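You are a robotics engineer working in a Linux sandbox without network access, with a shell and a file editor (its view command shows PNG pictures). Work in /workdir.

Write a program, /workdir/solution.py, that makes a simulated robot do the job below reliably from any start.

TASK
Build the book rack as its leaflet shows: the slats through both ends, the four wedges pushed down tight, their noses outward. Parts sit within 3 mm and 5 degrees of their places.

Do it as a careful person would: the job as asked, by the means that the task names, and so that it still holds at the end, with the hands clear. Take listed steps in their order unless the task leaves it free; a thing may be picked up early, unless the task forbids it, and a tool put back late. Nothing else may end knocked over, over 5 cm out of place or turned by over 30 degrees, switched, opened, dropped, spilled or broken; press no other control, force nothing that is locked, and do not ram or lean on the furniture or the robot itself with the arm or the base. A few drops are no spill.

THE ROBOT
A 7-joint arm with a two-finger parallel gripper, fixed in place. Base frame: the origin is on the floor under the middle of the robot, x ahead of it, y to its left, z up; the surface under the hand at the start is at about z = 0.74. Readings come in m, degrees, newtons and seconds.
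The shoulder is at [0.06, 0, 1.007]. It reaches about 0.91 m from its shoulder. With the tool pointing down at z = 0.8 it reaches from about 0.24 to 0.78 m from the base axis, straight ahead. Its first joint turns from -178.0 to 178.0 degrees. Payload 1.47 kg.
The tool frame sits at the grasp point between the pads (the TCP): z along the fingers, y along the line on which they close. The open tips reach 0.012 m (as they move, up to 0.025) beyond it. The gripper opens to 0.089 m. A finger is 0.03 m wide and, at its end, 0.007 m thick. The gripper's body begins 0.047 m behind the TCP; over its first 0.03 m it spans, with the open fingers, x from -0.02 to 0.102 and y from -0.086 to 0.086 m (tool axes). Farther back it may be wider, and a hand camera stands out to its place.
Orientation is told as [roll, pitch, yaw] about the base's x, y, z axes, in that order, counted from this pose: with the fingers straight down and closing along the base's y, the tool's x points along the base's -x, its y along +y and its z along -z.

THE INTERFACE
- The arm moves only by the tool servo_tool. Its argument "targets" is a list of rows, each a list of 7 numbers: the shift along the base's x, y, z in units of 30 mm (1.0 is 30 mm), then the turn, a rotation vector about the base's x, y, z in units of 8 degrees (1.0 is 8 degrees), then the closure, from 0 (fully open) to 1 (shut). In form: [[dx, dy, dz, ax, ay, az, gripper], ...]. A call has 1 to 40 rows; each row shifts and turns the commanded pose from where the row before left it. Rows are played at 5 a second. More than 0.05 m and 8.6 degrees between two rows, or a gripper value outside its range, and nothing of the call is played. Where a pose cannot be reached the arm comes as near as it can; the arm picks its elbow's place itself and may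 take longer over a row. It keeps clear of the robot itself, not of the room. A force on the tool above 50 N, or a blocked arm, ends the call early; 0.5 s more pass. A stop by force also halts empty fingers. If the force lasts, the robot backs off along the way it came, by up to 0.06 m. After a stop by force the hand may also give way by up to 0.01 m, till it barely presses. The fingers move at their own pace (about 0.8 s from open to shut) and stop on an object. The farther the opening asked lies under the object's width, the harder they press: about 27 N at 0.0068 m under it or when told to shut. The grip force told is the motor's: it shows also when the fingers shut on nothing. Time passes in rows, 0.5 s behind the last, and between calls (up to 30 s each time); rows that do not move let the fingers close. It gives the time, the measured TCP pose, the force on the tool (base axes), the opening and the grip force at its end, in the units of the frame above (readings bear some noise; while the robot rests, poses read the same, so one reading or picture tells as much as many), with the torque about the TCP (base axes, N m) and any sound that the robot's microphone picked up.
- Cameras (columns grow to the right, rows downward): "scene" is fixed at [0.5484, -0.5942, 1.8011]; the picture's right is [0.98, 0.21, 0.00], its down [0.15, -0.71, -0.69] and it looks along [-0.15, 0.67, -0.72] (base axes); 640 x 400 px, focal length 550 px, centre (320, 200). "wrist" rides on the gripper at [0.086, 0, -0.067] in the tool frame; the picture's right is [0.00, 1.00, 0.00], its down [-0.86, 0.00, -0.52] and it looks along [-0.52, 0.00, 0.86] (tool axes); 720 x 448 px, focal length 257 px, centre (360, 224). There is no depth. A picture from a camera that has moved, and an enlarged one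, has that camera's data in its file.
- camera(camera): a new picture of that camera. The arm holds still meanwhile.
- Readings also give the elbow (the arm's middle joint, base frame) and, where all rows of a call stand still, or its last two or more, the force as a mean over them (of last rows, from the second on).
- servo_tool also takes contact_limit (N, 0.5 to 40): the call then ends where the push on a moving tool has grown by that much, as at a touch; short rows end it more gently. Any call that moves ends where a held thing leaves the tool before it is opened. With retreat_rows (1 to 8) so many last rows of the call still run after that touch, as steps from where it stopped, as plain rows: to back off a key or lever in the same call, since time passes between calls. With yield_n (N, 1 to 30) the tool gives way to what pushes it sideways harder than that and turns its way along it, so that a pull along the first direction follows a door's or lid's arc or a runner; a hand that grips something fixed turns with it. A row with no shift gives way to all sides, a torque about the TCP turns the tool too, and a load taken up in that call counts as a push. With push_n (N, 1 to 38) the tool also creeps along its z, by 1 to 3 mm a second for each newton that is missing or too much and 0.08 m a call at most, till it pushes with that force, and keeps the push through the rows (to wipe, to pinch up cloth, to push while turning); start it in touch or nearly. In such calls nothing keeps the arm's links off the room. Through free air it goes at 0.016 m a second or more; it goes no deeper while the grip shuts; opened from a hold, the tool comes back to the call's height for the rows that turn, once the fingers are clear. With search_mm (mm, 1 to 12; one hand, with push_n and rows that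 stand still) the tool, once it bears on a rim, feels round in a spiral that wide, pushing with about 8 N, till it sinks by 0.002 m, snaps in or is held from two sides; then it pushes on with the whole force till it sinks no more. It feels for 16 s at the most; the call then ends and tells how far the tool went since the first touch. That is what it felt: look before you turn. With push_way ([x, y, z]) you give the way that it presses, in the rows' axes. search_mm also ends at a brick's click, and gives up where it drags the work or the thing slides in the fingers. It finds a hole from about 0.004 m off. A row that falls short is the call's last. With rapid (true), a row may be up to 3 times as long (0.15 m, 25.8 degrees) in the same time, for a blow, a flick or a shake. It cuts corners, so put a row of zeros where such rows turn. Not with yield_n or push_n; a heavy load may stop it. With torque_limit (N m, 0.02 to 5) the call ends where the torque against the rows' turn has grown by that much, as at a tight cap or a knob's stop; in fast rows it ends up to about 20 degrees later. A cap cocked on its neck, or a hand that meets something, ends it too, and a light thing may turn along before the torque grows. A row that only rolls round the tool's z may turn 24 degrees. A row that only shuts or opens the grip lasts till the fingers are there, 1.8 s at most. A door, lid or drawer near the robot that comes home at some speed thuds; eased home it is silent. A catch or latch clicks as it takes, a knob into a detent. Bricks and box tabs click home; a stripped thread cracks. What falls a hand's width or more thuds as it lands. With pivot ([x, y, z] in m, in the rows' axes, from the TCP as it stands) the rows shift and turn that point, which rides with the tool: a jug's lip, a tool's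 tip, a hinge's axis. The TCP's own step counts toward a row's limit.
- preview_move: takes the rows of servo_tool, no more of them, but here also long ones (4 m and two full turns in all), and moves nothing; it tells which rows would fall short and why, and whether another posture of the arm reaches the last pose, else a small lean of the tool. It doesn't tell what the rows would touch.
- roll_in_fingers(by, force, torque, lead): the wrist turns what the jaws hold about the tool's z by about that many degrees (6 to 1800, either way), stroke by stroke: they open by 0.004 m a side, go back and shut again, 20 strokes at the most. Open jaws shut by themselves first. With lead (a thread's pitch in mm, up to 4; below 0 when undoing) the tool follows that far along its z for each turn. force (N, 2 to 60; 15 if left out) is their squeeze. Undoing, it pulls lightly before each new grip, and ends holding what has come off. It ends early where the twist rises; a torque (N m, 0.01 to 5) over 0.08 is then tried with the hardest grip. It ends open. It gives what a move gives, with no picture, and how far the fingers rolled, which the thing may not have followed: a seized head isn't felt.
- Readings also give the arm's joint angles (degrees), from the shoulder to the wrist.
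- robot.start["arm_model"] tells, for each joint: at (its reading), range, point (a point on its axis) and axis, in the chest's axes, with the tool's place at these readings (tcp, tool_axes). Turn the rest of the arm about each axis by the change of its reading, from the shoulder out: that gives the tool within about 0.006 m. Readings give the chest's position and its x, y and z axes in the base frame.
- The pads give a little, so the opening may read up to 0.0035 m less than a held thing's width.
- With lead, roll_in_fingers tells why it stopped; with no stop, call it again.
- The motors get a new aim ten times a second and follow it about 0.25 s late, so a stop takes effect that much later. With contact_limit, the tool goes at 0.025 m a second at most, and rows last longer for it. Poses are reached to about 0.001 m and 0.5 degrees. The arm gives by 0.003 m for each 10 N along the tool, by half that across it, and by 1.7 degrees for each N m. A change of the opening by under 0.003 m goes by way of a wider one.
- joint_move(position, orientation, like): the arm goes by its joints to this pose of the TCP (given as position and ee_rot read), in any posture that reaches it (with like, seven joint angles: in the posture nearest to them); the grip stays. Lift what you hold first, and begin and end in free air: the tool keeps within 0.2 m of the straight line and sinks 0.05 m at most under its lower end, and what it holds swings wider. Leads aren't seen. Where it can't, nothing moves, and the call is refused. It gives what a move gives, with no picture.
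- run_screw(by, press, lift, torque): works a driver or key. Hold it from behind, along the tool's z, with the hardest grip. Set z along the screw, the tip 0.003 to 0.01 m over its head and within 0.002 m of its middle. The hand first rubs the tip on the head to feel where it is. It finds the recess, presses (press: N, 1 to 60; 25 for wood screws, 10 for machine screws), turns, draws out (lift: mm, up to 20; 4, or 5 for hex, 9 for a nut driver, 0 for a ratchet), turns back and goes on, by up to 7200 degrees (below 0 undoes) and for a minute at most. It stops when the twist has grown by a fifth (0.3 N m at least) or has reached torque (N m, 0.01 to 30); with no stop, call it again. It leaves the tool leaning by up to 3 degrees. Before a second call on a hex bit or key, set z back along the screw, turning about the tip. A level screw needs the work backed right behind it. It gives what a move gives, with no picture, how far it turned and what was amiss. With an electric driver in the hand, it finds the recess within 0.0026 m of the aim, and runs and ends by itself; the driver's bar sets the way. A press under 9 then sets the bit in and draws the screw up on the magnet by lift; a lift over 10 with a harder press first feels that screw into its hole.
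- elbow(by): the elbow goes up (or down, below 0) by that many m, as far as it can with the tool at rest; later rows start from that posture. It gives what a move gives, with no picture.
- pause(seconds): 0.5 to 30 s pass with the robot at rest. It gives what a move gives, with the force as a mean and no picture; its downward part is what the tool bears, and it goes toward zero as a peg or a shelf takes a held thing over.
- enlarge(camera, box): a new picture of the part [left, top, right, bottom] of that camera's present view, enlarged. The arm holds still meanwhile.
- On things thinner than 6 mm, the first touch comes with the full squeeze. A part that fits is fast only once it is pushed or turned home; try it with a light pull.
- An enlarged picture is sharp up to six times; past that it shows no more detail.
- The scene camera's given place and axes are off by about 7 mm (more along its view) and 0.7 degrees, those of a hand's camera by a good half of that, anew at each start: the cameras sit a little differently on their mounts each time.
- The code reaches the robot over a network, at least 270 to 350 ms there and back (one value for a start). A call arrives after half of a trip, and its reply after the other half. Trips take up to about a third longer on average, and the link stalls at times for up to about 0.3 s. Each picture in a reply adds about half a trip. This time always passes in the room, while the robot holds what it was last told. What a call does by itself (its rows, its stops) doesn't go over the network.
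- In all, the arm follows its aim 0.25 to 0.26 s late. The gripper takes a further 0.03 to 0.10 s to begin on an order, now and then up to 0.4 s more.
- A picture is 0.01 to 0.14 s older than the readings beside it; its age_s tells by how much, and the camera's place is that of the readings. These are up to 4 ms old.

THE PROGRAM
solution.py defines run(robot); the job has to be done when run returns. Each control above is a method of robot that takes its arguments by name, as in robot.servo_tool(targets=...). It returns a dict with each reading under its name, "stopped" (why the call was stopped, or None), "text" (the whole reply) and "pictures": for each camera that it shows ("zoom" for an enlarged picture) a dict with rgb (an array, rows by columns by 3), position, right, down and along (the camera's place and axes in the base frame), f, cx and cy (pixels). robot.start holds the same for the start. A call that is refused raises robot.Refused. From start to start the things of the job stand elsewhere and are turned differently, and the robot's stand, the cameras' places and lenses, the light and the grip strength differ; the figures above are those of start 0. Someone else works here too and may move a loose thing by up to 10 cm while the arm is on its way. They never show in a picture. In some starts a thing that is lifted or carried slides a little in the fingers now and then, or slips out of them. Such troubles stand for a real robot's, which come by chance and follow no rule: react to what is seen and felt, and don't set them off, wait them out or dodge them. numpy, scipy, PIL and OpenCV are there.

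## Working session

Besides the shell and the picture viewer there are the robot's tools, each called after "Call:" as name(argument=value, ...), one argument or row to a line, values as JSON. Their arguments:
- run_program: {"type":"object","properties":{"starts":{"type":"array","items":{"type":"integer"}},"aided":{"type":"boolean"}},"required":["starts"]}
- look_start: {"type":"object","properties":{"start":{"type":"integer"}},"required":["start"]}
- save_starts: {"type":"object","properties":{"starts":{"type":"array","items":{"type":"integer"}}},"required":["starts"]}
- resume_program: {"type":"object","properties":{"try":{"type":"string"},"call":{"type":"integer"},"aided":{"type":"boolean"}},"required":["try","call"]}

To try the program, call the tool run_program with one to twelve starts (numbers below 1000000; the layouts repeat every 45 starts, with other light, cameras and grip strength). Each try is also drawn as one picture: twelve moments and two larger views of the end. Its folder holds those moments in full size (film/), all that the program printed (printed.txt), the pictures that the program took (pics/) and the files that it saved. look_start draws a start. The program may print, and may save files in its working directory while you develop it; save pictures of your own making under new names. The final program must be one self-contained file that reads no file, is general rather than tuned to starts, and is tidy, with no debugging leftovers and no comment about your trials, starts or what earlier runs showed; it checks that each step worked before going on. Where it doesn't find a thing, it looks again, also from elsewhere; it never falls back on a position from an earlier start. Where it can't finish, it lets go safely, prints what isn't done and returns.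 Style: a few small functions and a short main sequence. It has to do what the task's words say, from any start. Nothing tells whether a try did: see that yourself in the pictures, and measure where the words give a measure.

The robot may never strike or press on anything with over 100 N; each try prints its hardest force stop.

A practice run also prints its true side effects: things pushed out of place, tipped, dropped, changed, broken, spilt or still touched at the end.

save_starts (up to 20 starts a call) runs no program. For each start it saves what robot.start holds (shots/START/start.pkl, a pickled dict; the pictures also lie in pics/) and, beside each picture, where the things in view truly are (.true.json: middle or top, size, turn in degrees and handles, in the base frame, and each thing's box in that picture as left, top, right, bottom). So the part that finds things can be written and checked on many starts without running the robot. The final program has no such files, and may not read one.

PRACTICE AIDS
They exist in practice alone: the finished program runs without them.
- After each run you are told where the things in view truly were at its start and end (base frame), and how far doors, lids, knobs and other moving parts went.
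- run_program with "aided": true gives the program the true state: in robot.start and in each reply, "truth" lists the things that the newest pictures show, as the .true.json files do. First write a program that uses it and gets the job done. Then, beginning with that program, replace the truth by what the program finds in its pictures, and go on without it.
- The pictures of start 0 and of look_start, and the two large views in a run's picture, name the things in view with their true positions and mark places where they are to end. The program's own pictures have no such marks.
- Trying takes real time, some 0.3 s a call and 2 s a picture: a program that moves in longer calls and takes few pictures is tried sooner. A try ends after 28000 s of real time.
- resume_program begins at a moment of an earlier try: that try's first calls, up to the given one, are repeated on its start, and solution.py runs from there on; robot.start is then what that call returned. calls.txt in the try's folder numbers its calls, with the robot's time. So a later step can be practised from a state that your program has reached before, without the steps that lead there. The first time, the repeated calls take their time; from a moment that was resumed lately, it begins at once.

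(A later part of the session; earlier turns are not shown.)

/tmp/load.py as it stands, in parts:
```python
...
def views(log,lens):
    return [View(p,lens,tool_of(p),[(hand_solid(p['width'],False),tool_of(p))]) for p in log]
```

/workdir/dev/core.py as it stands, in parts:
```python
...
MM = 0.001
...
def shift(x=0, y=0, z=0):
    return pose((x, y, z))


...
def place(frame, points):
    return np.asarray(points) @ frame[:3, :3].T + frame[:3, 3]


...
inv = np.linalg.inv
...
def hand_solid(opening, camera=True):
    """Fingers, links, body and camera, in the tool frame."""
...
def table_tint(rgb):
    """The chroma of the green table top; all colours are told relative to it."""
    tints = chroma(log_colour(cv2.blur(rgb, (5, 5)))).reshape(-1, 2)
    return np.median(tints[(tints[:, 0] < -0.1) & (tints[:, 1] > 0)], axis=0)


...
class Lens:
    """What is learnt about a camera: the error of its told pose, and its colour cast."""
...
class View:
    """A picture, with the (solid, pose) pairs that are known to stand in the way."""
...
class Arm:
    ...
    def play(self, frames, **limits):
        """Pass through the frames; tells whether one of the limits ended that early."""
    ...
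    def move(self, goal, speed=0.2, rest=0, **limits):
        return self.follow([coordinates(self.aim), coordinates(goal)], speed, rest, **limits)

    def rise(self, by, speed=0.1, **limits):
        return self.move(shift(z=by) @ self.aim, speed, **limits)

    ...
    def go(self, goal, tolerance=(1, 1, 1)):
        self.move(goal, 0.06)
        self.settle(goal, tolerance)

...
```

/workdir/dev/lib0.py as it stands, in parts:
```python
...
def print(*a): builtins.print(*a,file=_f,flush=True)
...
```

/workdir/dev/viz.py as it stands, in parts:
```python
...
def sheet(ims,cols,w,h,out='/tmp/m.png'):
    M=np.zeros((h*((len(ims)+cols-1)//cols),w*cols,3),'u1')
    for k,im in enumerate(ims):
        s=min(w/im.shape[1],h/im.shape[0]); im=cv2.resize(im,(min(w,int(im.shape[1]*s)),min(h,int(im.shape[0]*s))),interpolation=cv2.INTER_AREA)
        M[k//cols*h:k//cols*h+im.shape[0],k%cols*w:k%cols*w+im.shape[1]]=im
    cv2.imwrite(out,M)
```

```bash
cd /workdir/runs; rm -f /tmp/m.png; cat > /tmp/sh.py <<'E'
import sys,cv2
sys.path.insert(0,'/workdir/dev'); import viz
cols=int(sys.argv[1]); w=int(sys.argv[2]); ims=[]
for a in sys.argv[3:]:
    d,ns=a.split(':')
    for n in ns.split(','): ims.append(cv2.imread('/workdir/runs/%s/%s'%(d,'fit%03d.jpg'%int(n) if n.isdigit() else n)))
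viz.sheet(ims,cols,w,int(w*448/720))
E
python3 /tmp/sh.py 2 640 033_start0:35,41 033_start2:37 033_start6:36; grep -n -A32 "> fit_slat -1" 033_start2/log.txt | cut -c1-130 | tail -24; grep -E "held: width 0.04" 033_*/log.txt | awk '{print $1,$6}' | sed 's/.log.txt://' | tr '\n' ' '
```

```text
55-   fit 23 an end 0.72 off [-0.9 -0.2 0.1 0. -0. -0.2] pose [307.1 292.2 740.4 0.1 0. 25.3]
56-   fit 24 a slat 0.81 off [-0. 0. 0.2 -0.1 0.1 0.1] pose [ 469. 333.2 786. -0.5 -0. -154.3]
57- > push_slat -1 0.06 c84
58-   fit 25 a slat 0.76 off [-0. -0. 0. -0. -0.1 0. ] pose [ 431. 312.3 785.1 -0.5 -0.1 -155.3]
59-   bare 40.3
60-   fit 26 a slat 0.71 off [-0. -0. -0. -0. 0. -0.] pose [ 419.8 302.2 785.1 -0.5 -0.2 -157.3]
61-   bare 25.0
62-   fit 27 a slat 0.65 off [ 0. 0. -0.1 0. 0.1 0. ] pose [ 406.8 296.9 785.5 -0.5 -0.1 -157.3]
63-   bare 14.5
64-   fit 28 a slat 0.63 off [-0. 0. 0.1 0. -0.1 -0. ] pose [ 391.3 290.3 785.2 -0.5 -0.2 -157.2]
65-   bare 2.8
66-   fit 29 a slat 0.62 off [-0. -0. 0. 0. -0.1 0. ] pose [ 388. 286.1 785. -0.4 -0.3 -159.5]
67-   bare 2.5
68-   fit 30 a slat 0.61 off [ 0. -0. 0. -0. -0.1 -0. ] pose [ 384.4 281.6 784.6 -0.4 -0.4 -161.3]
69-   bare 2.0
70-   route z 916..940..940 goal [ 318. 294.3 940.4 -161.3 10.  0. ] turn 0 bend 0
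71-   fit 31 an end 0.75 off [ 0.1 -0.5 0. 0. 0.1 -0.3] pose [289.9 284.3 740.5 0. 0.1 18.3]
72-   fit 32 a slat 0.80 off [-0.1 0.2 -0.9 -0. -1.1 -0.1] pose [ 384.9 281.6 783.5 -0.4 -1.3 -161.4]
73-> look_around 0 c114
74-   survey end 0.60 end 0.69 holder 0.58 slat 0.77 board 0.65 | t242
75-   ends [289.6 284.6 740.8 0.2 0. 18.1] [327.8 512.9 740.6 -0.1 -0.2 135.6] slats [149.3 486.7 747. -0.4 0. 49.3] wedges 4
76-> fit_slat 1 c127
77- > pick a slat [ 149.3 486.7 747.  0.4 -0. -130.7] c127
78-   route z 1090..1090..917 goal [ 150.4 485.7 866.1 -130.7 -0. -3.6] turn 4 bend 0
033_start0 5.3 033_start0 5.2 033_start0 5.3 033_start0 7.9 033_start0 7.2 033_start0 5.1 033_start2 8.5 033_start2 8.0 033_start2 7.9 033_start2 7.8 033_start2 7.5 033_start2 8.0 033_start3 3.1 033_start3 4.8 033_start4 6.1 033_start4 5.7 033_start6 6.7 033_start6 6.0 033_start6 5.6 033_start6 6.1 033_start7 7.3 033_start7 6.2 033_start8 3.6 033_start8 5.4 
```

View /tmp/m.png

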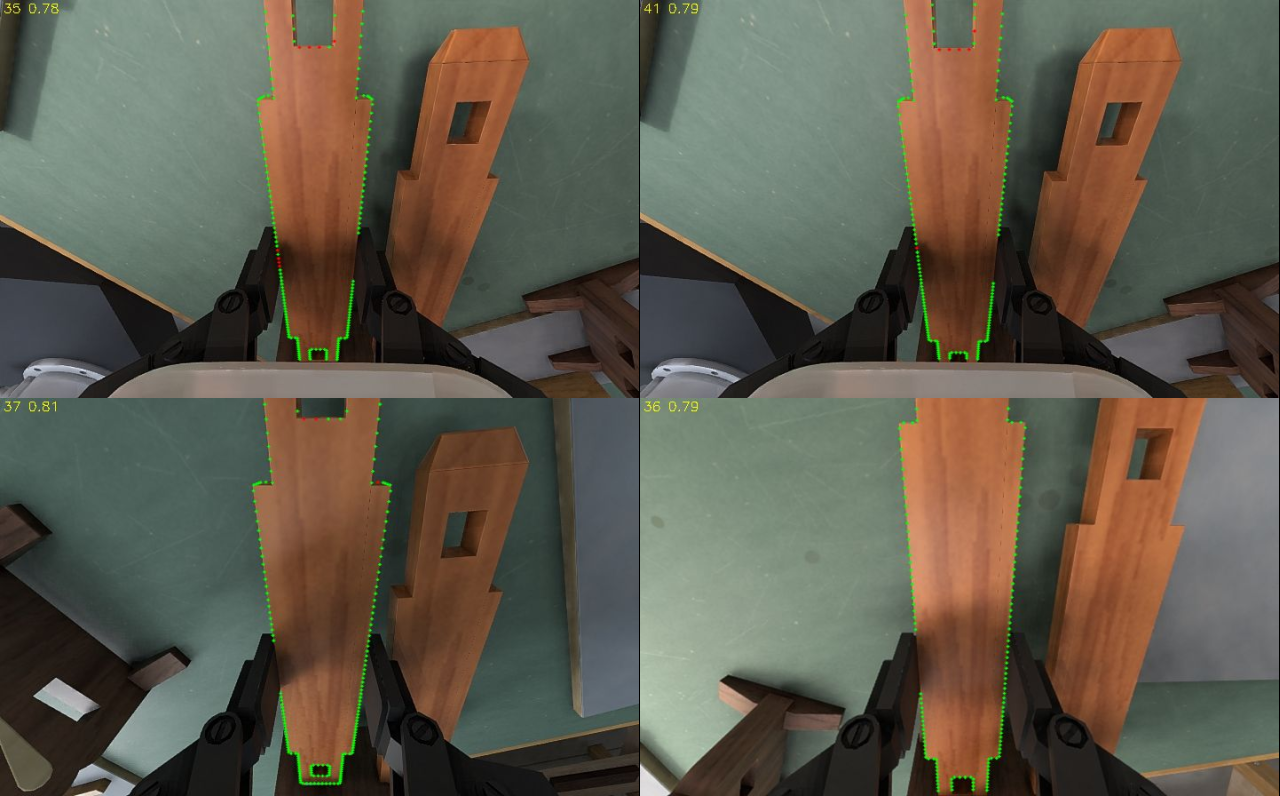

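```bash
cd /workdir/runs; grep -h -A3 -E "held: width 0.04" 033_*/log.txt | grep -E "held|fit" | sed 's/pose.*//; s/ *held: width 0.04.. //; s/ *fit [0-9]* a slat//' | paste - - | grep -v "19.2 180. 0. 180" | head -12; echo; for d in 031_start11 032_*; do grep -A6 "> push_slat 0.06" $d/log.txt | grep "an end" | sed 's/.*off//; s/pose.*//' | tr '\n' ' '; done; echo; for s in 3 5 6; do echo == $s; grep -E "survey|PRINT|lens" 033_start$s/log.txt | head -9 | cut -c1-330; done
```

```text
grip 7.9 [ 0.3 0. 20.5 180. 5. 180. ]	 0.72 off [-0.1 -0.3 -1.2 0.1 -0. -0.4] 
   held: width 0.042 grip 7.8 [ 0.3 0. 20.5 180. 5. 180. ]	 0.77 off [-0.3 -0.4 -1.2 0.1 -0.1 -0.4] 
grip 8.0 [ 0.3 0. 20.5 180. 5. 180. ]	 0.77 off [-0.5 -0.4 -0.9 0.1 -0.2 -0.3] 
grip 6.7 [ -0.3 0. 20.5 180. -5. 180. ]	 0.65 off [-0.1 -0.3 0. 0. -0.7 0.1] 
grip 6.0 [ 15.1 0. 24.5 180. 10. 180. ]	 0.71 off [ 0.5 -0.2 0.1 -0. -0.6 0.2] 
grip 5.6 [ 15.1 0. 24.5 180. 10. 180. ]	 0.68 off [ 0.4 -0.2 0.4 -0. -0.7 0.2] 
grip 6.1 [ 15.1 0. 24.5 180. 10. 180. ]	 0.73 off [ 0.2 -0.2 0.5 -0. -0.4 0.2] 
grip 6.2 [-30.2 0. 23.1 180. -5. 180. ]	 0.22 off [ 0.1 -0.3 -1.7 0. 0.1 -0.5] 

 [-1.6 0.4 0.1 -0. 0.2 -0.3]   [-1.4 -0.9 0. -0. 0.1 1. ]   [-1.6 -1. 0.1 0. 0.1 -0.7]   [-2.9 1.5 -0. 0.1 0.2 1.7]   [-1. -0.4 0. 0. -0.1 -0.6]   [-1.7 -1.1 0.1 -0.1 0. -0.2]   [-0.3 0.4 0.2 -0.1 -0. 0.3]   [-4.2 1. 0.1 0. -0.3 -1. ]   [-1.1 -0.6 0.1 -0.1 -0.2 0.1]  
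== 3
PRINT finding the parts: a slat is not to be seen
   survey end 0.63 end 0.55 holder 0.50 slat 0.23 slat 0.27 slat 0.25 slat 0.27 slat 0.27 slat 0.31 end 0.62 end 0.55 holder 0.50 slat 0.58 slat 0.61 board 0.41 board 0.21 board 0.22 board 0.24 board 0.12 board 0.10 | t55
PRINT finding the parts: an end is not where it was
   survey end 0.63 end 0.54 holder 0.52 slat 0.58 slat 0.59 board 0.53 | t113
PRINT finding the parts: an end is not where it was
   survey end 0.64 end 0.56 holder 0.53 slat 0.54 slat 0.19 slat 0.56 board 0.45 board 0.18 board 0.15 board 0.40 board 0.14 board 0.32 | t170
   lens [ 0.19 6.59 6.89 -0. 0.09 -0.07]
   survey end 0.71 end 0.64 holder 0.60 slat 0.63 slat 0.65 board 0.66 | t225
   survey end 0.70 end 0.70 holder 0.60 slat 0.60 slat 0.60 board 0.64 | t279
== 5
PRINT finding the parts: the wedges' holder is not to be seen
PRINT finding the parts: the wedges' holder is not to be seen
PRINT finding the parts: the wedges' holder is not to be seen
PRINT finding the parts: the wedges' holder is not to be seen
PRINT finding the parts: the wedges' holder is not to be seen
PRINT Not done: finding the parts, the first end, the first slat, the second slat, the first wedge, the second wedge, the second end, the third wedge, the fourth wedge, tightening the wedges
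== 6
PRINT finding the parts: the wedges' holder is not to be seen
PRINT finding the parts: the wedges' holder is not to be seen
PRINT finding the parts: the wedges' holder is not to be seen
PRINT finding the parts: the wedges' holder is not to be seen
   survey end 0.47 end 0.49 holder 0.31 holder 0.22 holder 0.27 holder 0.15 holder 0.15 holder 0.13 end 0.46 end 0.48 holder 0.30 holder 0.24 holder 0.23 holder 0.30 holder 0.14 holder 0.19 end 0.45 end 0.50 holder 0.29 holder 0.20 holder 0.26 holder 0.15 holder 0.14 holder 0.08 end 0.46 end 0.48 holder 0.32 holder 0.21 holder 0
   lens [-1.57 -1.39 7.9 0.15 0.05 0.15]
   survey end 0.60 end 0.61 holder 0.49 slat 0.67 slat 0.71 board 0.63 | t194
   survey end 0.57 end 0.61 holder 0.48 slat 0.68 slat 0.69 board 0.63 | t249
   survey end 0.52 end 0.61 holder 0.49 slat 0.69 board 0.63 | t328
```

```bash
cd /workdir/runs; ls 033_start5 | grep survey; cat > /tmp/sv.py <<'E'
import sys,pickle,cv2,numpy as np
sys.path.insert(0,'/workdir/dev'); import core,viz
from core import *
def load(run,n):
    calls,vs,err=pickle.load(open(f'/workdir/runs/{run}/survey{n}.pkl','rb'))
    lens=Lens(); lens.error=err; views=[]
    for rgb,told,f,c,tool in vs:
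        v=View.__new__(View); v.lens,v.tool,v.blockers,v.told,v.rgb,v.f,v.centre=lens,tool,[(hand_solid(.04,camera=False),tool)],told,rgb,f,c; views.append(v)
    lens.tint=table_tint(views[-1].rgb); return views
if __name__=='__main__':
    viz.sheet([v.rgb[...,::-1] for v in load(sys.argv[1],sys.argv[2])],2,720,448)
E
rm -f /tmp/m.png; python3 /tmp/sv.py 033_start5 $(ls 033_start5 | grep survey | sed 's/[^0-9]//g' | sort -n | head -1)
```

```text
survey13.pkl
survey28.pkl
survey43.pkl
survey58.pkl
survey73.pkl
```

View /tmp/m.png

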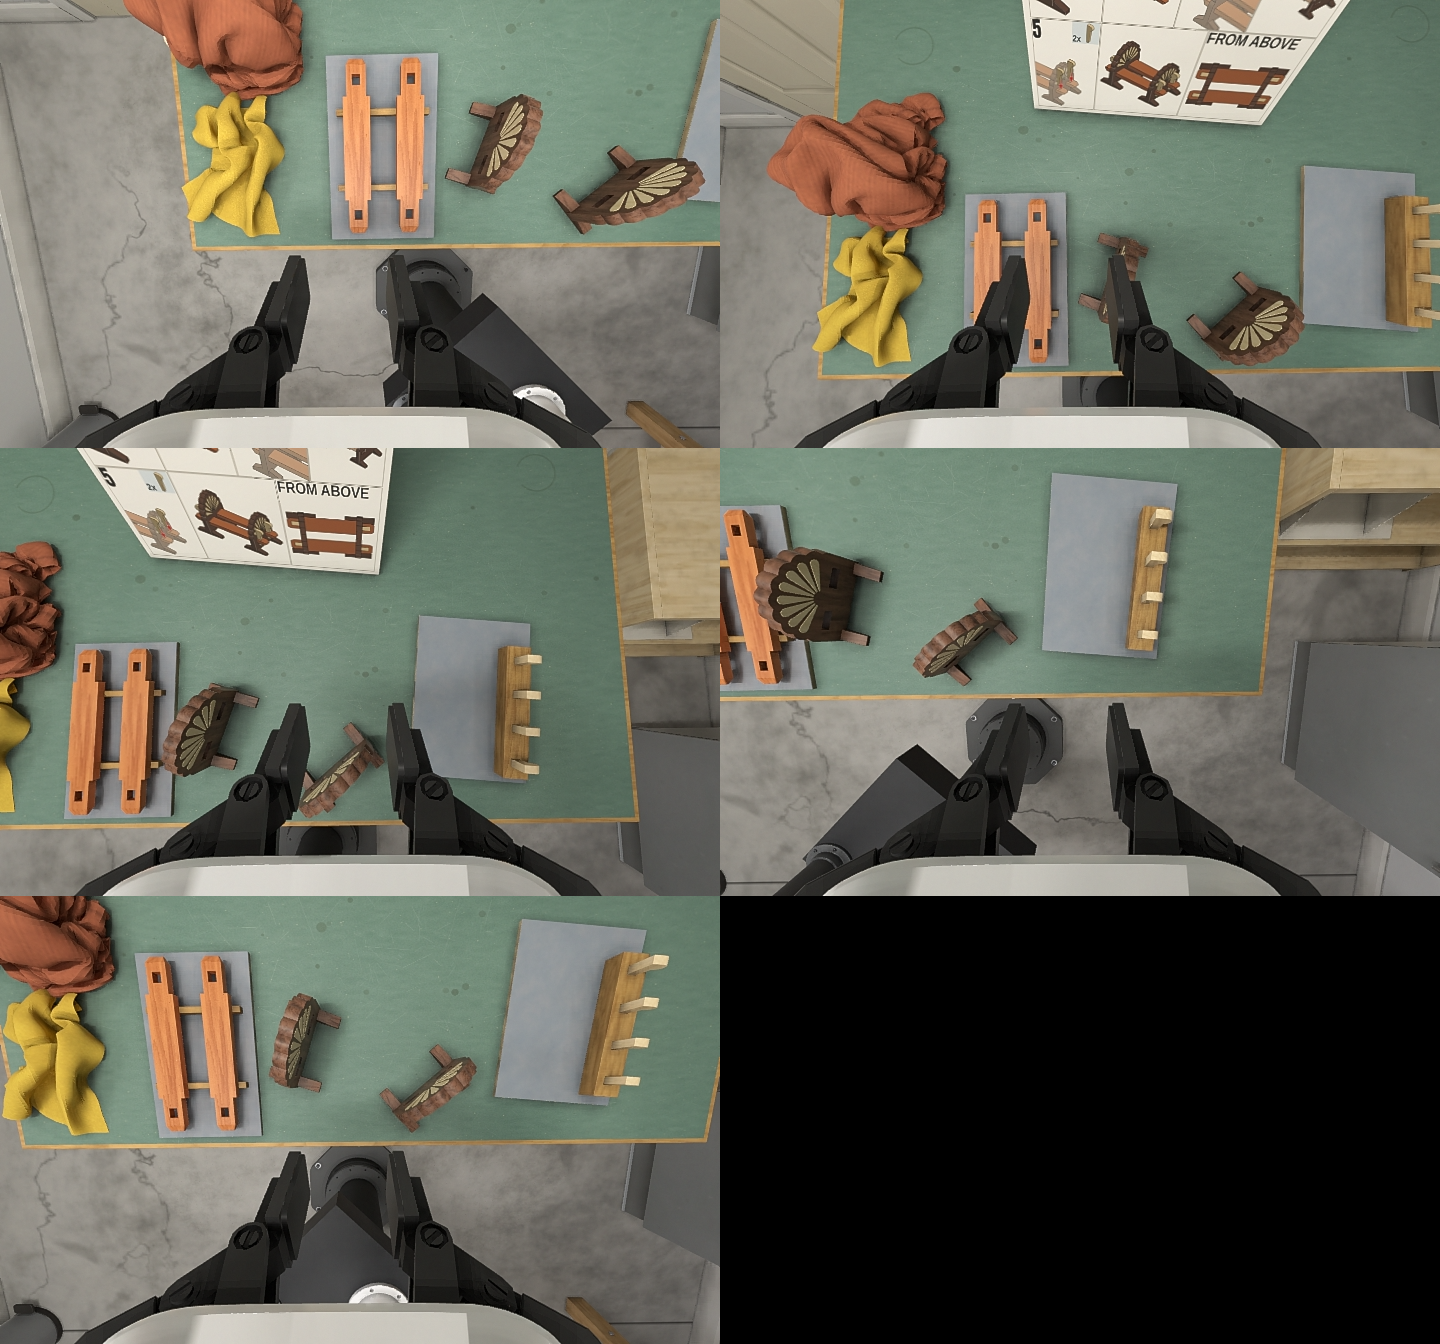

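```bash
cd /workdir/runs; grep -h lens 03[123]_*/log.txt | tr '\n' ' '; echo; grep -n -A14 "> calibrate" 033_start3/log.txt | grep -v route | cut -c1-120 | head -44; echo == 7; grep -n -E "^>|^ >|PRINT|held|ends|goal" 033_start7/log.txt | cut -c1-200 | sed -n '8,22p;32,75p' | grep -v route
```

```text
   lens [-2.77 0.28 0.98 -0.07 -0.31 0.23]    lens [ 2.24 -1.56 -1.53 0.09 -0.33 0.01]    lens [ 0.51 -2.5 0.26 0.05 -0.09 -0.37]    lens [ 1.84 3.02 -8.8 -0.12 -0.29 -0.6 ]    lens [-0.69 -3.01 -1.46 0.12 -0.35 -0.04]    lens [ 2.84 -0.09 -10.73 0.19 -0.6 -0.08]    lens [-0.77 -2.81 4.85 0.1 -0.07 -0.18]    lens [ 0.19 6.59 6.89 -0. 0.09 -0.07]    lens [-7.37 -4.66 9.38 0.27 0.05 0.12]    lens [-1.57 -1.39 7.9 0.15 0.05 0.15]    lens [ 2.23 2.44 -3.25 0.27 -0.28 -0.13]    lens [-1.75 0.83 0.67 0.14 -0.1 0.22] 
8:> calibrate c28
14-   fit 1 an end 0.22 off [ 7.1 -5.5 -0.2 0.1 -2. -0.7] pose [395.1 416.3 747.4 0.7 -1.9 70.4]
15-   fit 2 an end 0.60 off [-11.5 -4.3 -0.6 -0.5 -0.2 -0.2] pose [388. 399.1 747. 0.1 -0.1 71. ]
16-   fit 3 an end 0.78 off [ 1.9 -0.6 -3.6 -0.5 0. -0.2] pose [388.7 413. 744.1 0. 0.1 71. ]
17-   fit 4 an end 0.64 off [-7.5 9.3 -0.4 -0.6 0. -0.2] pose [376.3 407.3 747.4 -0. 0.1 71. ]
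18-   fit 5 an end 0.31 off [-7.4 -1.8 -1. 0.8 -0.2 -0.4] pose [386.9 403.8 746.6 1.4 -0.1 70.8]
19-PRINT finding the parts: an end is not where it was
20-> let_go an end is not where it was c38
21-> look_around 2 c40
22-   survey end 0.63 end 0.54 holder 0.52 slat 0.58 slat 0.59 board 0.53 | t113
--
24:> calibrate c53
30-   fit 6 an end 0.27 off [-4.2 -5.5 -1.7 -2.5 -1.5 0.9] pose [391.3 405.7 745.7 -1.7 -1.3 72.3]
31-   fit 7 an end 0.62 off [-11.3 -4.3 -0.4 -0.7 -0.3 -0.4] pose [387.9 399.3 747. 0.1 -0.1 71. ]
32-   fit 8 an end 0.78 off [ 2.1 -0.7 -3.7 -0.7 -0.1 -0.4] pose [388.7 413.2 743.8 0. 0.1 71. ]
33-   fit 9 an end 0.66 off [-7.1 9. -0.3 -0.9 -0.1 -0.4] pose [376.6 407.5 747.3 -0.1 0.1 71. ]
34-   fit 10 an end 0.32 off [-7.6 -2.2 -1.4 0.5 -0.2 -0.5] pose [387.1 403.5 746. 1.3 -0.1 70.8]
35-PRINT finding the parts: an end is not where it was
36-> let_go an end is not where it was c63
37-> look_around 3 c65
38-   survey end 0.64 end 0.56 holder 0.53 slat 0.54 slat 0.19 slat 0.56 board 0.45 board 0.18 board 0.15 board 0.40 boa
--
40:> calibrate c78
46-   fit 11 an end 0.73 off [-12.1 -6. -5.7 -1. -0.3 -0.4] pose [388.9 397.7 742.1 0. -0. 71. ]
47-   fit 12 an end 0.62 off [-11.1 -4.7 -1.2 -0.9 -0.4 -0.4] pose [388.1 399.1 746.6 0. -0.1 71. ]
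48-   fit 13 an end 0.78 off [ 2.2 -1. -3.9 -1. -0.2 -0.4] pose [388.8 412.9 743.9 0. 0.1 71. ]
49-   fit 14 an end 0.63 off [-7.2 8.9 -0.8 -1. -0.2 -0.3] pose [376.4 407.1 747.2 -0. 0.1 71. ]
50-   fit 15 an end 0.31 off [-6.9 -1.9 -0.7 0.6 -0.5 -0.4] pose [386.7 404. 747.2 1.6 -0.2 70.9]
51-   fit 16 an end 0.73 off [-0. -0. 0.1 -0. 0. -0. ] pose [383.5 405.3 741.4 -0. 0. 71.1]
52-   fit 17 an end 0.65 off [ 0.1 0. 0. 0. -0. -0. ] pose [383.5 405.4 741.4 0. -0. 71.1]
53-   fit 18 an end 0.79 off [ 0.1 -0.1 0.3 -0. 0.1 -0. ] pose [383.6 405.4 741.7 -0. 0.1 71.1]
54-   fit 19 an end 0.63 off [-0. -0. -0.1 0. 0. 0. ] pose [383.5 405.4 741.3 0. 0. 71.1]
== 7
27:> look_around 0 c23
29:   ends [505.7 131.3 745.3 -4.4 -0. 65.9] [ 510.3 421.6 740.6 -0.1 -0.1 -117.9] slats [282.5 449.8 747.1 0. -0. 43.7] [204. 593.3 768.1 -0.9 0.1 44.2] wedges 4
30:> stand_first_end c36
31: > pick an end [ 510.3 421.6 740.6 -0.1 -0.1 -117.9] c36
34:   held: width 0.0181 grip 24.7 [ 0. -0. 83. 180. 0. -90.]
35: > put [444. 464. 740. 0. 0. -44.] c43
41:> look_around 0 c54
43:   ends [443.1 464.4 740.7 -0.1 0.1 -43.9] [505.7 131.5 745. -4.4 -0.1 65.9] slats [282.5 450.1 746.9 -0.1 -0. 43.7] [204.1 593.6 767.9 -1. 0.1 44.2] wedges 4
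44:> fit_slat -1 c67
45: > stand_first_end c67
46: > pick a slat [ 204.1 593.6 767.9 1. -0.1 -135.8] c67
76:PRINT the second slat: the hand cannot get at a slat
77:> let_go the hand cannot get at a slat c128
78:> look_around 1 c130
80:   ends [433.3 473.5 741.3 -0.1 0.1 -47.1] [505.5 131.6 745.6 -4.4 0. 65.9] slats [282.7 450. 747.5 -0.3 0. 43.7] wedges 4
81:> fit_slat 1 c143
82: > pick a slat [282.7 450. 747.5 -0.3 0. 43.7] c143
83:PRINT the second slat: the hand cannot get at a slat
84:> let_go the hand cannot get at a slat c143
85:> look_around 2 c145
87:   ends [433.4 473.5 741.1 -0. 0.1 -47. ] [505.7 131.5 745.5 -4.4 -0.1 65.9] slats [282.5 450. 747. -0.2 0. 43.7] wedges 4
88:> fit_slat 1 c158
89: > pick a slat [282.5 450. 747. -0.2 0. 43.7] c158
90:PRINT the second slat: the hand cannot get at a slat
91:> let_go the hand cannot get at a slat c158
92:> look_around 3 c160
94:   ends [433.3 473.5 741. -0. 0.1 -47. ] [505.7 131.5 745.1 -4.3 -0.1 65.9] slats [282.6 449.9 747.1 -0. -0. 43.7] wedges 4
95:> fit_slat 1 c173
96: > pick a slat [282.6 449.9 747.1 -0. -0. 43.7] c173
97:PRINT the second slat: the hand cannot get at a slat
98:> let_go the hand cannot get at a slat c173
99:> look_around 4 c175
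101:   ends [433.3 473.3 741.4 -0.1 0.1 -47. ] [505.5 131.4 745.4 -4.4 0. 66. ] slats [282.7 449.9 747.5 -0.1 -0. 43.7] wedges 4
102:> fit_slat 1 c188
103: > pick a slat [282.7 449.9 747.5 -0.1 -0. 43.7] c188
108:   held: width 0.0422 grip 6.2 [-30.2 0. 23.1 180. -5. 180. ]
109: > carry [598.2 389. 845.8 0.1 -8.1 133. ] c198
114:PRINT the second slat: a slat is not in the fingers as it was
115:> let_go a slat is not in the fingers as it was c201
116: > put [ 283.1 449.6 747.  0.1 0.3 -136.3] c201
119:   c202 t368 servo 30 {} at [329.8 321.9 821.6] [0.0, -7.7, -166.7] F [-3.4, 2.4, -1.9]  w 0.0422 stopped in row 17: the held thing left the tool 
120:PRINT Not done: the second slat, the first wedge, the second wedge, the second end, the third wedge, the fourth wedge, tightening the wedges
```

```bash
cd /workdir/runs; sed -n '103,120p' 033_start7/log.txt | cut -c1-170; rm -f /tmp/m.png; python3 - <<'E'
import sys; sys.path.insert(0,'/tmp')
from sv import *
import glob,re
v=load('033_start7',188)
n=[int(m) for m in re.findall(r'fit (\d+) a slat',open('033_start7/log.txt').read())][-4:]
viz.sheet([v[4].rgb[...,::-1],v[1].rgb[...,::-1]]+[cv2.imread('033_start7/fit%03d.jpg'%k) for k in (n[0],n[-1])],2,720,448)
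E
```

```text
 > pick a slat [282.7 449.9 747.5 -0.1 -0. 43.7] c188
   route z 1090..1090..918 goal [ 307. 470.8 867.9 -136.3 -5. -3.9] turn -1 bend 0
   fit 31 a slat 0.84 off [-0.1 0.5 -0.5 0. 0.3 0. ] pose [ 283.1 449.6 747.  0.1 0.3 -136.3]
   c197 t352 servo 1 {} at [306.9 470.7 768.3] [-3.7, -4.3, -136.2] F [-2.2, -2.2, 7.7]  w 0.0603  
   c198 t354 servo 2 {} at [305.7 474.4 771.9] [-4.4, -4.0, -136.1] F [-4.0, 1.5, 10.0] [-3.5, 0.51, 9.61] w 0.0422  
   held: width 0.0422 grip 6.2 [-30.2 0. 23.1 180. -5. 180. ]
 > carry [598.2 389. 845.8 0.1 -8.1 133. ] c198
   route z 800..889..861 goal [ 621.8 363.7 861.4 -227. -13.1 0.1] turn -91 bend 184
   fit 32 a slat 0.22 off [ 0.1 -0.3 -1.7 0. 0.1 -0.5] pose [598.1 389. 844.2 -0.3 -7.7 132.3]
   fit 33 a slat 0.24 off [-1.5 -0.2 -6.3 -0. 3.3 -0.3] pose [598.7 388.3 839.4 -0.3 -4.4 132.4]
   fit 34 a slat 0.26 off [11.5 -0.1 -3.1 0. -4.9 0.1] pose [590.2 397.3 844.3 -0.4 -12.7 132.9]
PRINT the second slat: a slat is not in the fingers as it was
> let_go a slat is not in the fingers as it was c201
 > put [ 283.1 449.6 747.  0.1 0.3 -136.3] c201
  > carry [ 283.1 449.6 747.  0.1 0.3 -136.3] c201
   route z 861..889..797 goal [ 306.2 471.7 767.6 -136.3 -4.7 0.1] turn 91 bend 184
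   c202 t368 servo 30 {} at [329.8 321.9 821.6] [0.0, -7.7, -166.7] F [-3.4, 2.4, -1.9]  w 0.0422 stopped in row 17: the held thing left the tool 
PRINT Not done: the second slat, the first wedge, the second wedge, the second end, the third wedge, the fourth wedge, tightening the wedges
```

View /tmp/m.png

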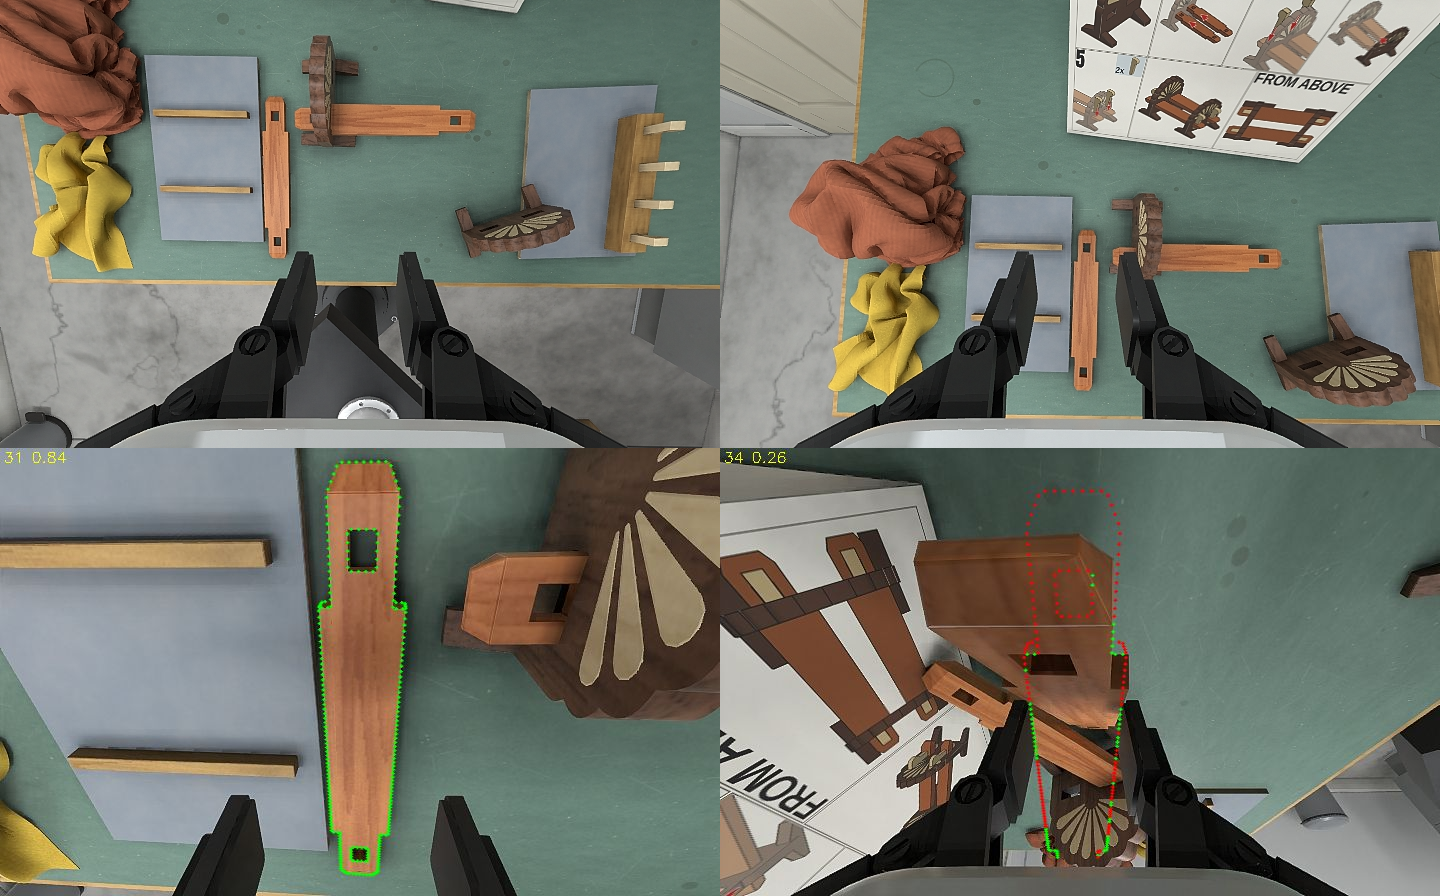

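```bash
cd /workdir/runs; grep -E "survey" 033_start7/log.txt | tail -2 | cut -c1-200; for d in 032_* 033_start{3,4,6,8}; do echo $d $(grep -E "> feed|> insert|> stow" $d/log.txt | awk '{print ($2=="feed")?"f":($2=="stow")?"S":"|"}' | tr -d '\n'); done; n=$(grep -n "PRINT the third" 033_start8/log.txt | cut -d: -f1); sed -n "$((n-34)),$((n-9))p" 033_start8/log.txt | cut -c1-150 | sed 's/stopped in//; s/servo 6 {.contact_limit.: 3}//'; n=$(grep -n "PRINT the fourth" 033_start8/log.txt | cut -d: -f1); sed -n "$((n-14)),$((n))p" 033_start8/log.txt | cut -c1-150| sed 's/stopped in//; s/servo 6 {.contact_limit.: 3}//'
```

```text
   survey end 0.70 end 0.72 holder 0.62 slat 0.81 board 0.72 | t306
   survey end 0.69 end 0.72 holder 0.60 slat 0.79 board 0.71 | t334
032_start1 |f|ff|f||f
032_start10 |f|f|fff|f
032_start12 |f|ff|ff|ff
032_start13 |ff|f|f|ffffffSf|f
033_start3 |f|f|f||ff
033_start4 |f|ff|fff|fff
033_start6 |f|ffffffSff|ff|f|f
033_start8 |f|fff|ffffffSffffffffff|ff|fSfffffffffffff|ffffff
 > insert_wedge 1 -1 c309
  > pick a wedge [671.9 198.5 814.9 0. -0.7 -44.1] c309
   route z 918..918..918 goal [ 688.4 182.5 873.2 -224.1 0.7 0. ] turn -61 bend 0
   fit 92 a wedge 0.59 off [-1.8 -1.2 0.1 0. 0. 0.1] pose [669.7 198.8 814.9 0. -0.7 -43.9]
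   held: width 0.0119 grip 28.1 [-23. 0. -2. 180. 0. -0.]
  > carry [498. 468.4 896.2 -0.4 0.4 17.7] c317
   route z 858..894..894 goal [ 519.9 475.4 894. -162.3 -0.4 0.4] turn 62 bend 98
   fit 93 a wedge 0.61 off [-0.1 -0.7 -0.1 0.6 0.2 -0. ] pose [499. 469.3 895.8 0.3 0.6 17.3]
   fit 94 an end 0.60 off [ 0.3 -0.1 -0.1 -0.1 -0.3 0.2] pose [ 470.7 424.1 741.9 0.4 -0.7 -162.2]
   fit 95 a slat 0.51 off [-0.6 -0.2 -0.1 0. -0.1 -0.1] pose [375.5 428.3 788.1 -0.4 0.6 17.7]
   fit 96 a wedge 0.63 off [-0.1 -0. -0. 0. -0.1 -0.1] pose [471.6 460.8 859.8 -0.2 0.5 17.6]
   fit 97 a slat 0.57 off [ 0.7 0.1 0.2 -0. 0.2 0. ] pose [376.1 428.6 788.3 -0.4 0.8 17.7]
  > feed [471.6 459.4 860.4 -0.4 0.7 17.8] (0.8, 0.25, 1.2) c324
   c333 t633  at [493.3 468.2 854.4] [0.9, -0.5, -162.2] F [0.3, -1.1, -0.5]  w 0.0119  row 4: TOUCH 
   fit 98 a wedge 0.63 off [-0. -0. 0. -0.1 -0.1 -0.1] pose [471.3 459.7 860. -0.3 0.5 17.7]
   fit 99 a slat 0.60 off [-0.4 0.1 -0.2 -0. -0.1 -0. ] pose [375.7 428.5 788.1 -0.4 0.7 17.7]
  > feed [471.4 459.3 860.4 -0.4 0.7 17.8] (0.8, 0.25, 1.2) c335
   c341 t641  at [493.2 467.3 854.4] [0.9, -0.5, -162.2] F [-0.4, -0.9, 1.5]  w 0.0119  row 4: TOUCH 
   fit 100 a wedge 0.62 off [ 0. -0. 0. -0.1 -0.1 -0.1] pose [471.6 459.5 860.4 -0.3 0.5 17.7]
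   fit 101 a slat 0.63 off [ 0. 0.2 -0. -0. -0. -0. ] pose [375.7 428.7 788.1 -0.4 0.6 17.6]
  > feed [471.2 460. 860.5 -0.4 0.7 17.8] (0.8, 0.25, 1.2) c343
   c352 t653  at [492.4 467.1 854.4] [0.9, -0.5, -162.2] F [-0.9, -0.7, 1.0]  w 0.0119  row 4: TOUCH 
   fit 102 a wedge 0.64 off [-0. 0. 0. -0.1 -0.1 -0.1] pose [471.6 461.4 860.1 -0.3 0.5 17.7]
   fit 103 a slat 0.60 off [ 0.1 0. 0. -0. 0. 0. ] pose [375.8 428.7 788.1 -0.4 0.7 17.7]
  > feed [471.6 459. 860.4 -0.4 0.7 17.8] (0.8, 0.25, 1.2) c354
   c356 t657  at [494.2 467.7 854.3] [0.9, -0.5, -162.2] F [-0.3, -0.1, 0.2]  w 0.0119  row 4: TOUCH 
   fit 134 a wedge 0.50 off [-0. -0.4 -1.5 0. -0.1 0.1] pose [512.4 406.3 895.4 -0.1 0.3 19. ]
   fit 135 a wedge 0.57 off [ 0.4 -0.4 -1.2 -0.1 -1.8 0.1] pose [512.9 406.6 895.7 -0.3 -1.4 19.1]
   fit 136 a wedge 0.60 off [ 6.4 -0.1 2.6 -0.2 1.5 0. ] pose [518.4 408.8 899.4 -0.3 1.9 18.9]
   fit 137 an end 0.59 off [-0.4 -0.3 -0.1 -0.1 -0.1 0.3] pose [ 466.4 423.6 741.8 0.3 -0.4 -160.7]
   fit 138 a slat 0.56 off [-1.3 -0. -1.1 -0. -0.7 0. ] pose [392.1 362.9 787. -0.4 -0.3 19.4]
   fit 139 a wedge 0.54 off [-0. 0.1 0.1 -0.1 -0. 0. ] pose [486.2 397.5 861.5 -0.3 0.5 19.4]
   fit 140 a wedge 0.60 off [-0.1 -0. 0. 0. -0.1 0. ] pose [486.1 397.4 861.5 -0.2 0.4 19.4]
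   fit 141 a wedge 0.61 off [ 0.6 0. 0.5 0.1 0.3 -0. ] pose [486.8 397.7 861.9 -0.2 0.8 19.4]
   fit 142 a slat 0.38 off [ 0. -0.1 0. 0. 0. -0.1] pose [392.2 362.8 787.1 -0.4 -0.3 19.3]
  > feed [486.9 396.3 861.1 -0.3 0.4 19.3] (0.8, 0.25, 1.2) c509
   c515 t914  at [502.7 403. 855.6] [0.1, 0.9, -160.7] F [0.4, 0.3, 0.0]  w 0.0119  row 4: TOUCH 
   fit 143 a wedge 0.52 off [-0. 0.2 0.1 -0.2 -0. 0. ] pose [486.6 396.3 861.3 -0.5 0.5 19.4]
   fit 144 a wedge 0.61 off [-2.3 0. -1.4 -0.2 -1.3 0.1] pose [484.5 395.4 859.8 -0.5 -0.8 19.4]
   fit 145 a slat 0.26 off [ 0. -0.7 0.1 0. 0. -0.2] pose [392.4 362.1 787.1 -0.3 -0.2 19.1]
PRINT the fourth wedge: a slat is not where it was
```

```bash
cd /workdir; sed -n '330,336p' runs/033_start8/calls.txt | cut -c1-200; cp solution.py dev/stub.py; cat > solution.py <<'E'
import sys
sys.path.insert(0,'/workdir/dev')
import numpy as np
from core import *
def run(robot):
    a=Arm.__new__(Arm); a.robot,a.reading,a.closure=robot,robot.start,1.0; a.aim=a.tool
    T0=a.tool.copy(); rim=854.4e-3
    def loc(): return np.round(place(inv(T0),a.tool[:3,3])*1e3,1)
    rng=np.random.default_rng(1); y0=0.0
    out=open('exp.txt','w')
    for name,force,ys in [('A',2,[.5,1,1.5,1,.5,0,-.5,-1,-1.5,-1,-.5,0]),('B',1,[.5,1,1.5,1,.5,0,-.5,-1,-1.5,-1,-.5,0]),('C',2,[1,2,1,0,-1,-2,-1,0]),('D',3,[.4,.8,1.2,1.6,2,1.6,1.2,.8,.4,0,-.4,-.8,-1.2,-1.6,-2,-1.6,-1.2,-.8,-.4,0])]:
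        for k in range(7):
            a.move(a.tool@shift(z=-(loc()[2]*-1*1e-3)*0)@shift(z=-loc()[2]*1e-3-0.004),0.04)
            dy=rng.choice([-1,1])*rng.uniform(.9,1.6)
            a.go(T0@shift(0,y0+dy*MM,-0.004),(1,.4,1))
            touched=a.rise(-0.010,0.02,contact_limit=3); l1=loc()
            if l1[2]>3: print(name,'dy %.1f'%dy,'direct',l1,file=out); y0=l1[1]*MM; continue
            s=a.aim; t=a.reading['time_s']
            a.play([s@shift(y=y*MM) for y in ys],push_n=force); l2=loc(); F=a.reading['wrist_force']; dt=a.reading['time_s']-t
            if l2[2]>1.5: y0=l2[1]*MM
            print(name,'dy %.1f'%dy,'touch',l1,'after',l2,F,'%.1fs'%dt,file=out,flush=True)
E
```

```text
330 629.1 s servo_tool
331 630.1 s servo_tool
332 631.1 s servo_tool
333 632.8 s servo_tool
334 634.0 s servo_tool
335 634.3 s enlarge
336 635.5 s servo_tool
```

Call:
resume_program(
  try="033_start8",
  call=333,
)

```text
start 8: the program ran to its end; ended at 887 s after 166 calls; force stops 0; side effects: book wedge2 is still touched; picture: runs/034_start8/film.png
truly, at the start (base frame, m): rack end middle [0.386, 0.427, 0.802], turned -52.0 degrees; rack end middle [0.518, 0.191, 0.811], turned 119.0 degrees; slat middle [0.228, 0.619, 0.767], turned 41.0 degrees; slat middle [0.283, 0.556, 0.767], turned 41.0 degrees; wedge middle [0.602, 0.111, 0.782], turned -44.0 degrees; wedge middle [0.64, 0.15, 0.782], turned -44.0 degrees; wedge middle [0.679, 0.189, 0.782], turned -44.0 degrees; wedge middle [0.717, 0.229, 0.782], turned -44.0 degrees; slat board middle [0.256, 0.588, 0.75], turned -49.0 degrees
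truly, at the end (base frame, m): rack end middle [0.301, 0.372, 0.802], turned 18.0 degrees; rack end middle [0.47, 0.428, 0.802], turned -162.0 degrees; slat middle [0.375, 0.431, 0.785], turned 18.0 degrees; slat middle [0.395, 0.369, 0.785], turned 18.0 degrees; wedge middle [0.291, 0.334, 0.793], turned -162.0 degrees; wedge middle [0.27, 0.397, 0.793], turned -162.0 degrees; wedge middle [0.48, 0.469, 0.823], turned 18.0 degrees; wedge middle [0.717, 0.23, 0.782], turned -44.0 degrees; book rack leaflet middle [0.614, 0.708, 0.873], turned -49.0 degrees; slat board middle [0.256, 0.588, 0.75], turned -49.0 degrees; wedge board middle [0.623, 0.23, 0.759], turned -44.0 degrees
```

```bash
cd /workdir; cat runs/034*/exp.txt
```

```text
A dy -1.6 touch [ 0. -2. -0.] after [-0.6 -1.9  0.1] [0.9, 0.2, 2.0] 3.2s
A dy 1.0 touch [1.  1.8 0.1] after [ 0.8  0.9 10.2] [-1.5, 1.0, 0.3] 3.2s
A dy 1.1 touch [0.7 2.  0.2] after [0.1 1.3 1.5] [-0.1, 0.7, 0.7] 3.2s
A dy 1.2 direct [-0.5  2.   5.1]
A dy -1.2 direct [0.7 0.7 6.8]
A dy 1.3 touch [0.2 1.7 0.3] after [-0.4  1.5  1.8] [0.7, -0.4, -0.9] 3.3s
A dy -1.4 touch [ 0.2 -0.2  0.1] after [ 0.1 -1.6 -0. ] [0.0, 0.4, 2.0] 3.2s
B dy -1.3 touch [0.5 0.5 0.1] after [-0.1  0.2  4.6] [0.7, 0.2, -0.1] 3.2s
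B dy 1.5 touch [0.7 1.6 0.2] after [-0.1  1.2  1.8] [0.3, 0.6, -0.1] 3.3s
B dy -1.1 direct [-0.6 -0.4  6.4]
B dy -1.0 touch [ 0.7 -1.  -0.2] after [ 1.  -1.7  2.2] [0.1, 0.3, -0.6] 3.2s
B dy -1.2 touch [ 0.6 -3.2  0. ] after [-0.6 -3.2  4.5] [0.1, -0.1, -0.5] 3.2s
B dy 1.1 touch [ 0.7 -2.5  0.2] after [ 0.9 -2.8  4.7] [0.5, 0.0, -0.5] 3.3s
B dy -1.4 touch [ 0.4 -4.9  0. ] after [ 0.7 -4.9  0. ] [0.0, 1.8, 2.3] 3.3s
C dy -1.2 touch [ 0.5 -4.9 -0.2] after [ 0.3 -5.8 -0.1] [0.6, 0.6, 2.5] 2.4s
C dy -1.6 touch [ 0.3 -4.5  0.1] after [ 0.  -5.   0.1] [0.6, 0.8, 2.3] 2.4s
C dy 1.4 touch [ 1.  -1.7  0.3] after [ 1.  -1.7  7.8] [-0.2, 0.5, -0.4] 2.4s
C dy 1.3 touch [-0.4  0.1  0.1] after [-1.2 -0.7  0.2] [0.9, 0.7, 1.7] 2.5s
C dy 1.0 touch [ 0.4 -1.   0.2] after [ 0.6 -2.1  2.4] [0.7, 0.2, 1.1] 2.5s
C dy -1.6 touch [ 0.1 -4.   0.1] after [ 0.5 -3.8  0.2] [0.7, 0.8, 2.1] 2.4s
C dy -1.0 touch [ 0.6 -3.3  0. ] after [ 0.2 -4.3  4.7] [0.5, -0.3, 0.4] 2.5s
D dy 1.3 touch [ 0.2 -2.7  0.2] after [ 0.1 -2.7  2.4] [-0.1, 0.6, -0.3] 4.8s
D dy -1.3 touch [ 0.6 -4.7  0. ] after [-0.5 -4.2 17.8] [0.6, 0.1, -0.8] 4.8s
D dy 1.5 touch [ 0.  -2.3  0.1] after [-0.  -2.2  8.3] [-0.2, 1.3, 0.0] 4.8s
D dy -1.3 touch [ 0.5 -4.1  0. ] after [-0.6 -3.8 17.5] [-0.8, 0.3, 0.7] 4.8s
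D dy -1.2 touch [-0.5 -5.1 -0.2] after [-0.2 -5.6 -0.1] [0.2, 0.7, 3.9] 4.8s
D dy -1.3 touch [ 0.1 -5.2  0. ] after [ 0.6 -6.2  0.1] [-1.5, 0.8, 3.4] 4.9s
D dy -1.5 touch [-0.2 -5.3  0.1] after [ 0.1 -5.6  0.1] [-0.1, 1.1, 2.4] 4.9s
```

```bash
cd /workdir; cat > solution.py <<'E'
import sys
sys.path.insert(0,'/workdir/dev')
import numpy as np
from core import *
def run(robot):
    a=Arm.__new__(Arm); a.robot,a.reading,a.closure=robot,robot.start,1.0; a.aim=a.tool
    T0=a.tool.copy(); rim=854.4e-3
    def loc(): return np.round(place(inv(T0),a.tool[:3,3])*1e3,1)
    rng=np.random.default_rng(1); y0=0.0005
    out=open('exp.txt','w')
    for name,force,mm in [('A',1,2),('B',1,3)]:
        for k in range(9):
            a.move(a.tool@shift(z=-loc()[2]*1e-3-0.004),0.04)
            dy=rng.choice([-1,1])*rng.uniform(.9,1.6)
            a.go(T0@shift(0,y0+dy*MM,-0.004),(1,.4,1))
            touched=a.rise(-0.010,0.02,contact_limit=3); l1=loc()
            if l1[2]>3: print(name,'dy %.1f'%dy,'direct',l1,file=out); y0=l1[1]*MM; continue
            s=a.aim; t=a.reading['time_s']
            r=a.reading=robot.servo_tool(targets=[[0]*6+[1]]*2,push_n=force,search_mm=mm); a.aim=a.tool
            l2=loc(); F=a.reading['wrist_force']; dt=a.reading['time_s']-t
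            if l2[2]>1.5: y0=l2[1]*MM
            print(name,'dy %.1f'%dy,'touch',l1,'after',l2,F,'%.1fs'%dt,r['stopped'],file=out,flush=True)
            if k==0: print(r['text'][:600],file=out)
E
```

```text
(no output)
```

Call:
resume_program(
  try="033_start8",
  call=333,
)

```text
start 8: the program ran to its end; ended at 987 s after 100 calls; force stops 0; side effects: book wedge2 is still touched; picture: runs/035_start8/film.png
truly, at the start (base frame, m): rack end middle [0.386, 0.427, 0.802], turned -52.0 degrees; rack end middle [0.518, 0.191, 0.811], turned 119.0 degrees; slat middle [0.228, 0.619, 0.767], turned 41.0 degrees; slat middle [0.283, 0.556, 0.767], turned 41.0 degrees; wedge middle [0.602, 0.111, 0.782], turned -44.0 degrees; wedge middle [0.64, 0.15, 0.782], turned -44.0 degrees; wedge middle [0.679, 0.189, 0.782], turned -44.0 degrees; wedge middle [0.717, 0.229, 0.782], turned -44.0 degrees; slat board middle [0.256, 0.588, 0.75], turned -49.0 degrees
truly, at the end (base frame, m): rack end middle [0.298, 0.369, 0.802], turned 17.0 degrees; rack end middle [0.468, 0.422, 0.802], turned -163.0 degrees; slat middle [0.373, 0.427, 0.785], turned 17.0 degrees; slat middle [0.392, 0.364, 0.785], turned 17.0 degrees; wedge middle [0.287, 0.331, 0.794], turned -163.0 degrees; wedge middle [0.268, 0.394, 0.794], turned -163.0 degrees; wedge middle [0.485, 0.462, 0.823], turned 18.0 degrees; wedge middle [0.717, 0.23, 0.782], turned -44.0 degrees; book rack leaflet middle [0.614, 0.708, 0.873], turned -49.0 degrees; slat board middle [0.256, 0.588, 0.75], turned -49.0 degrees; wedge board middle [0.623, 0.23, 0.759], turned -44.0 degrees
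```

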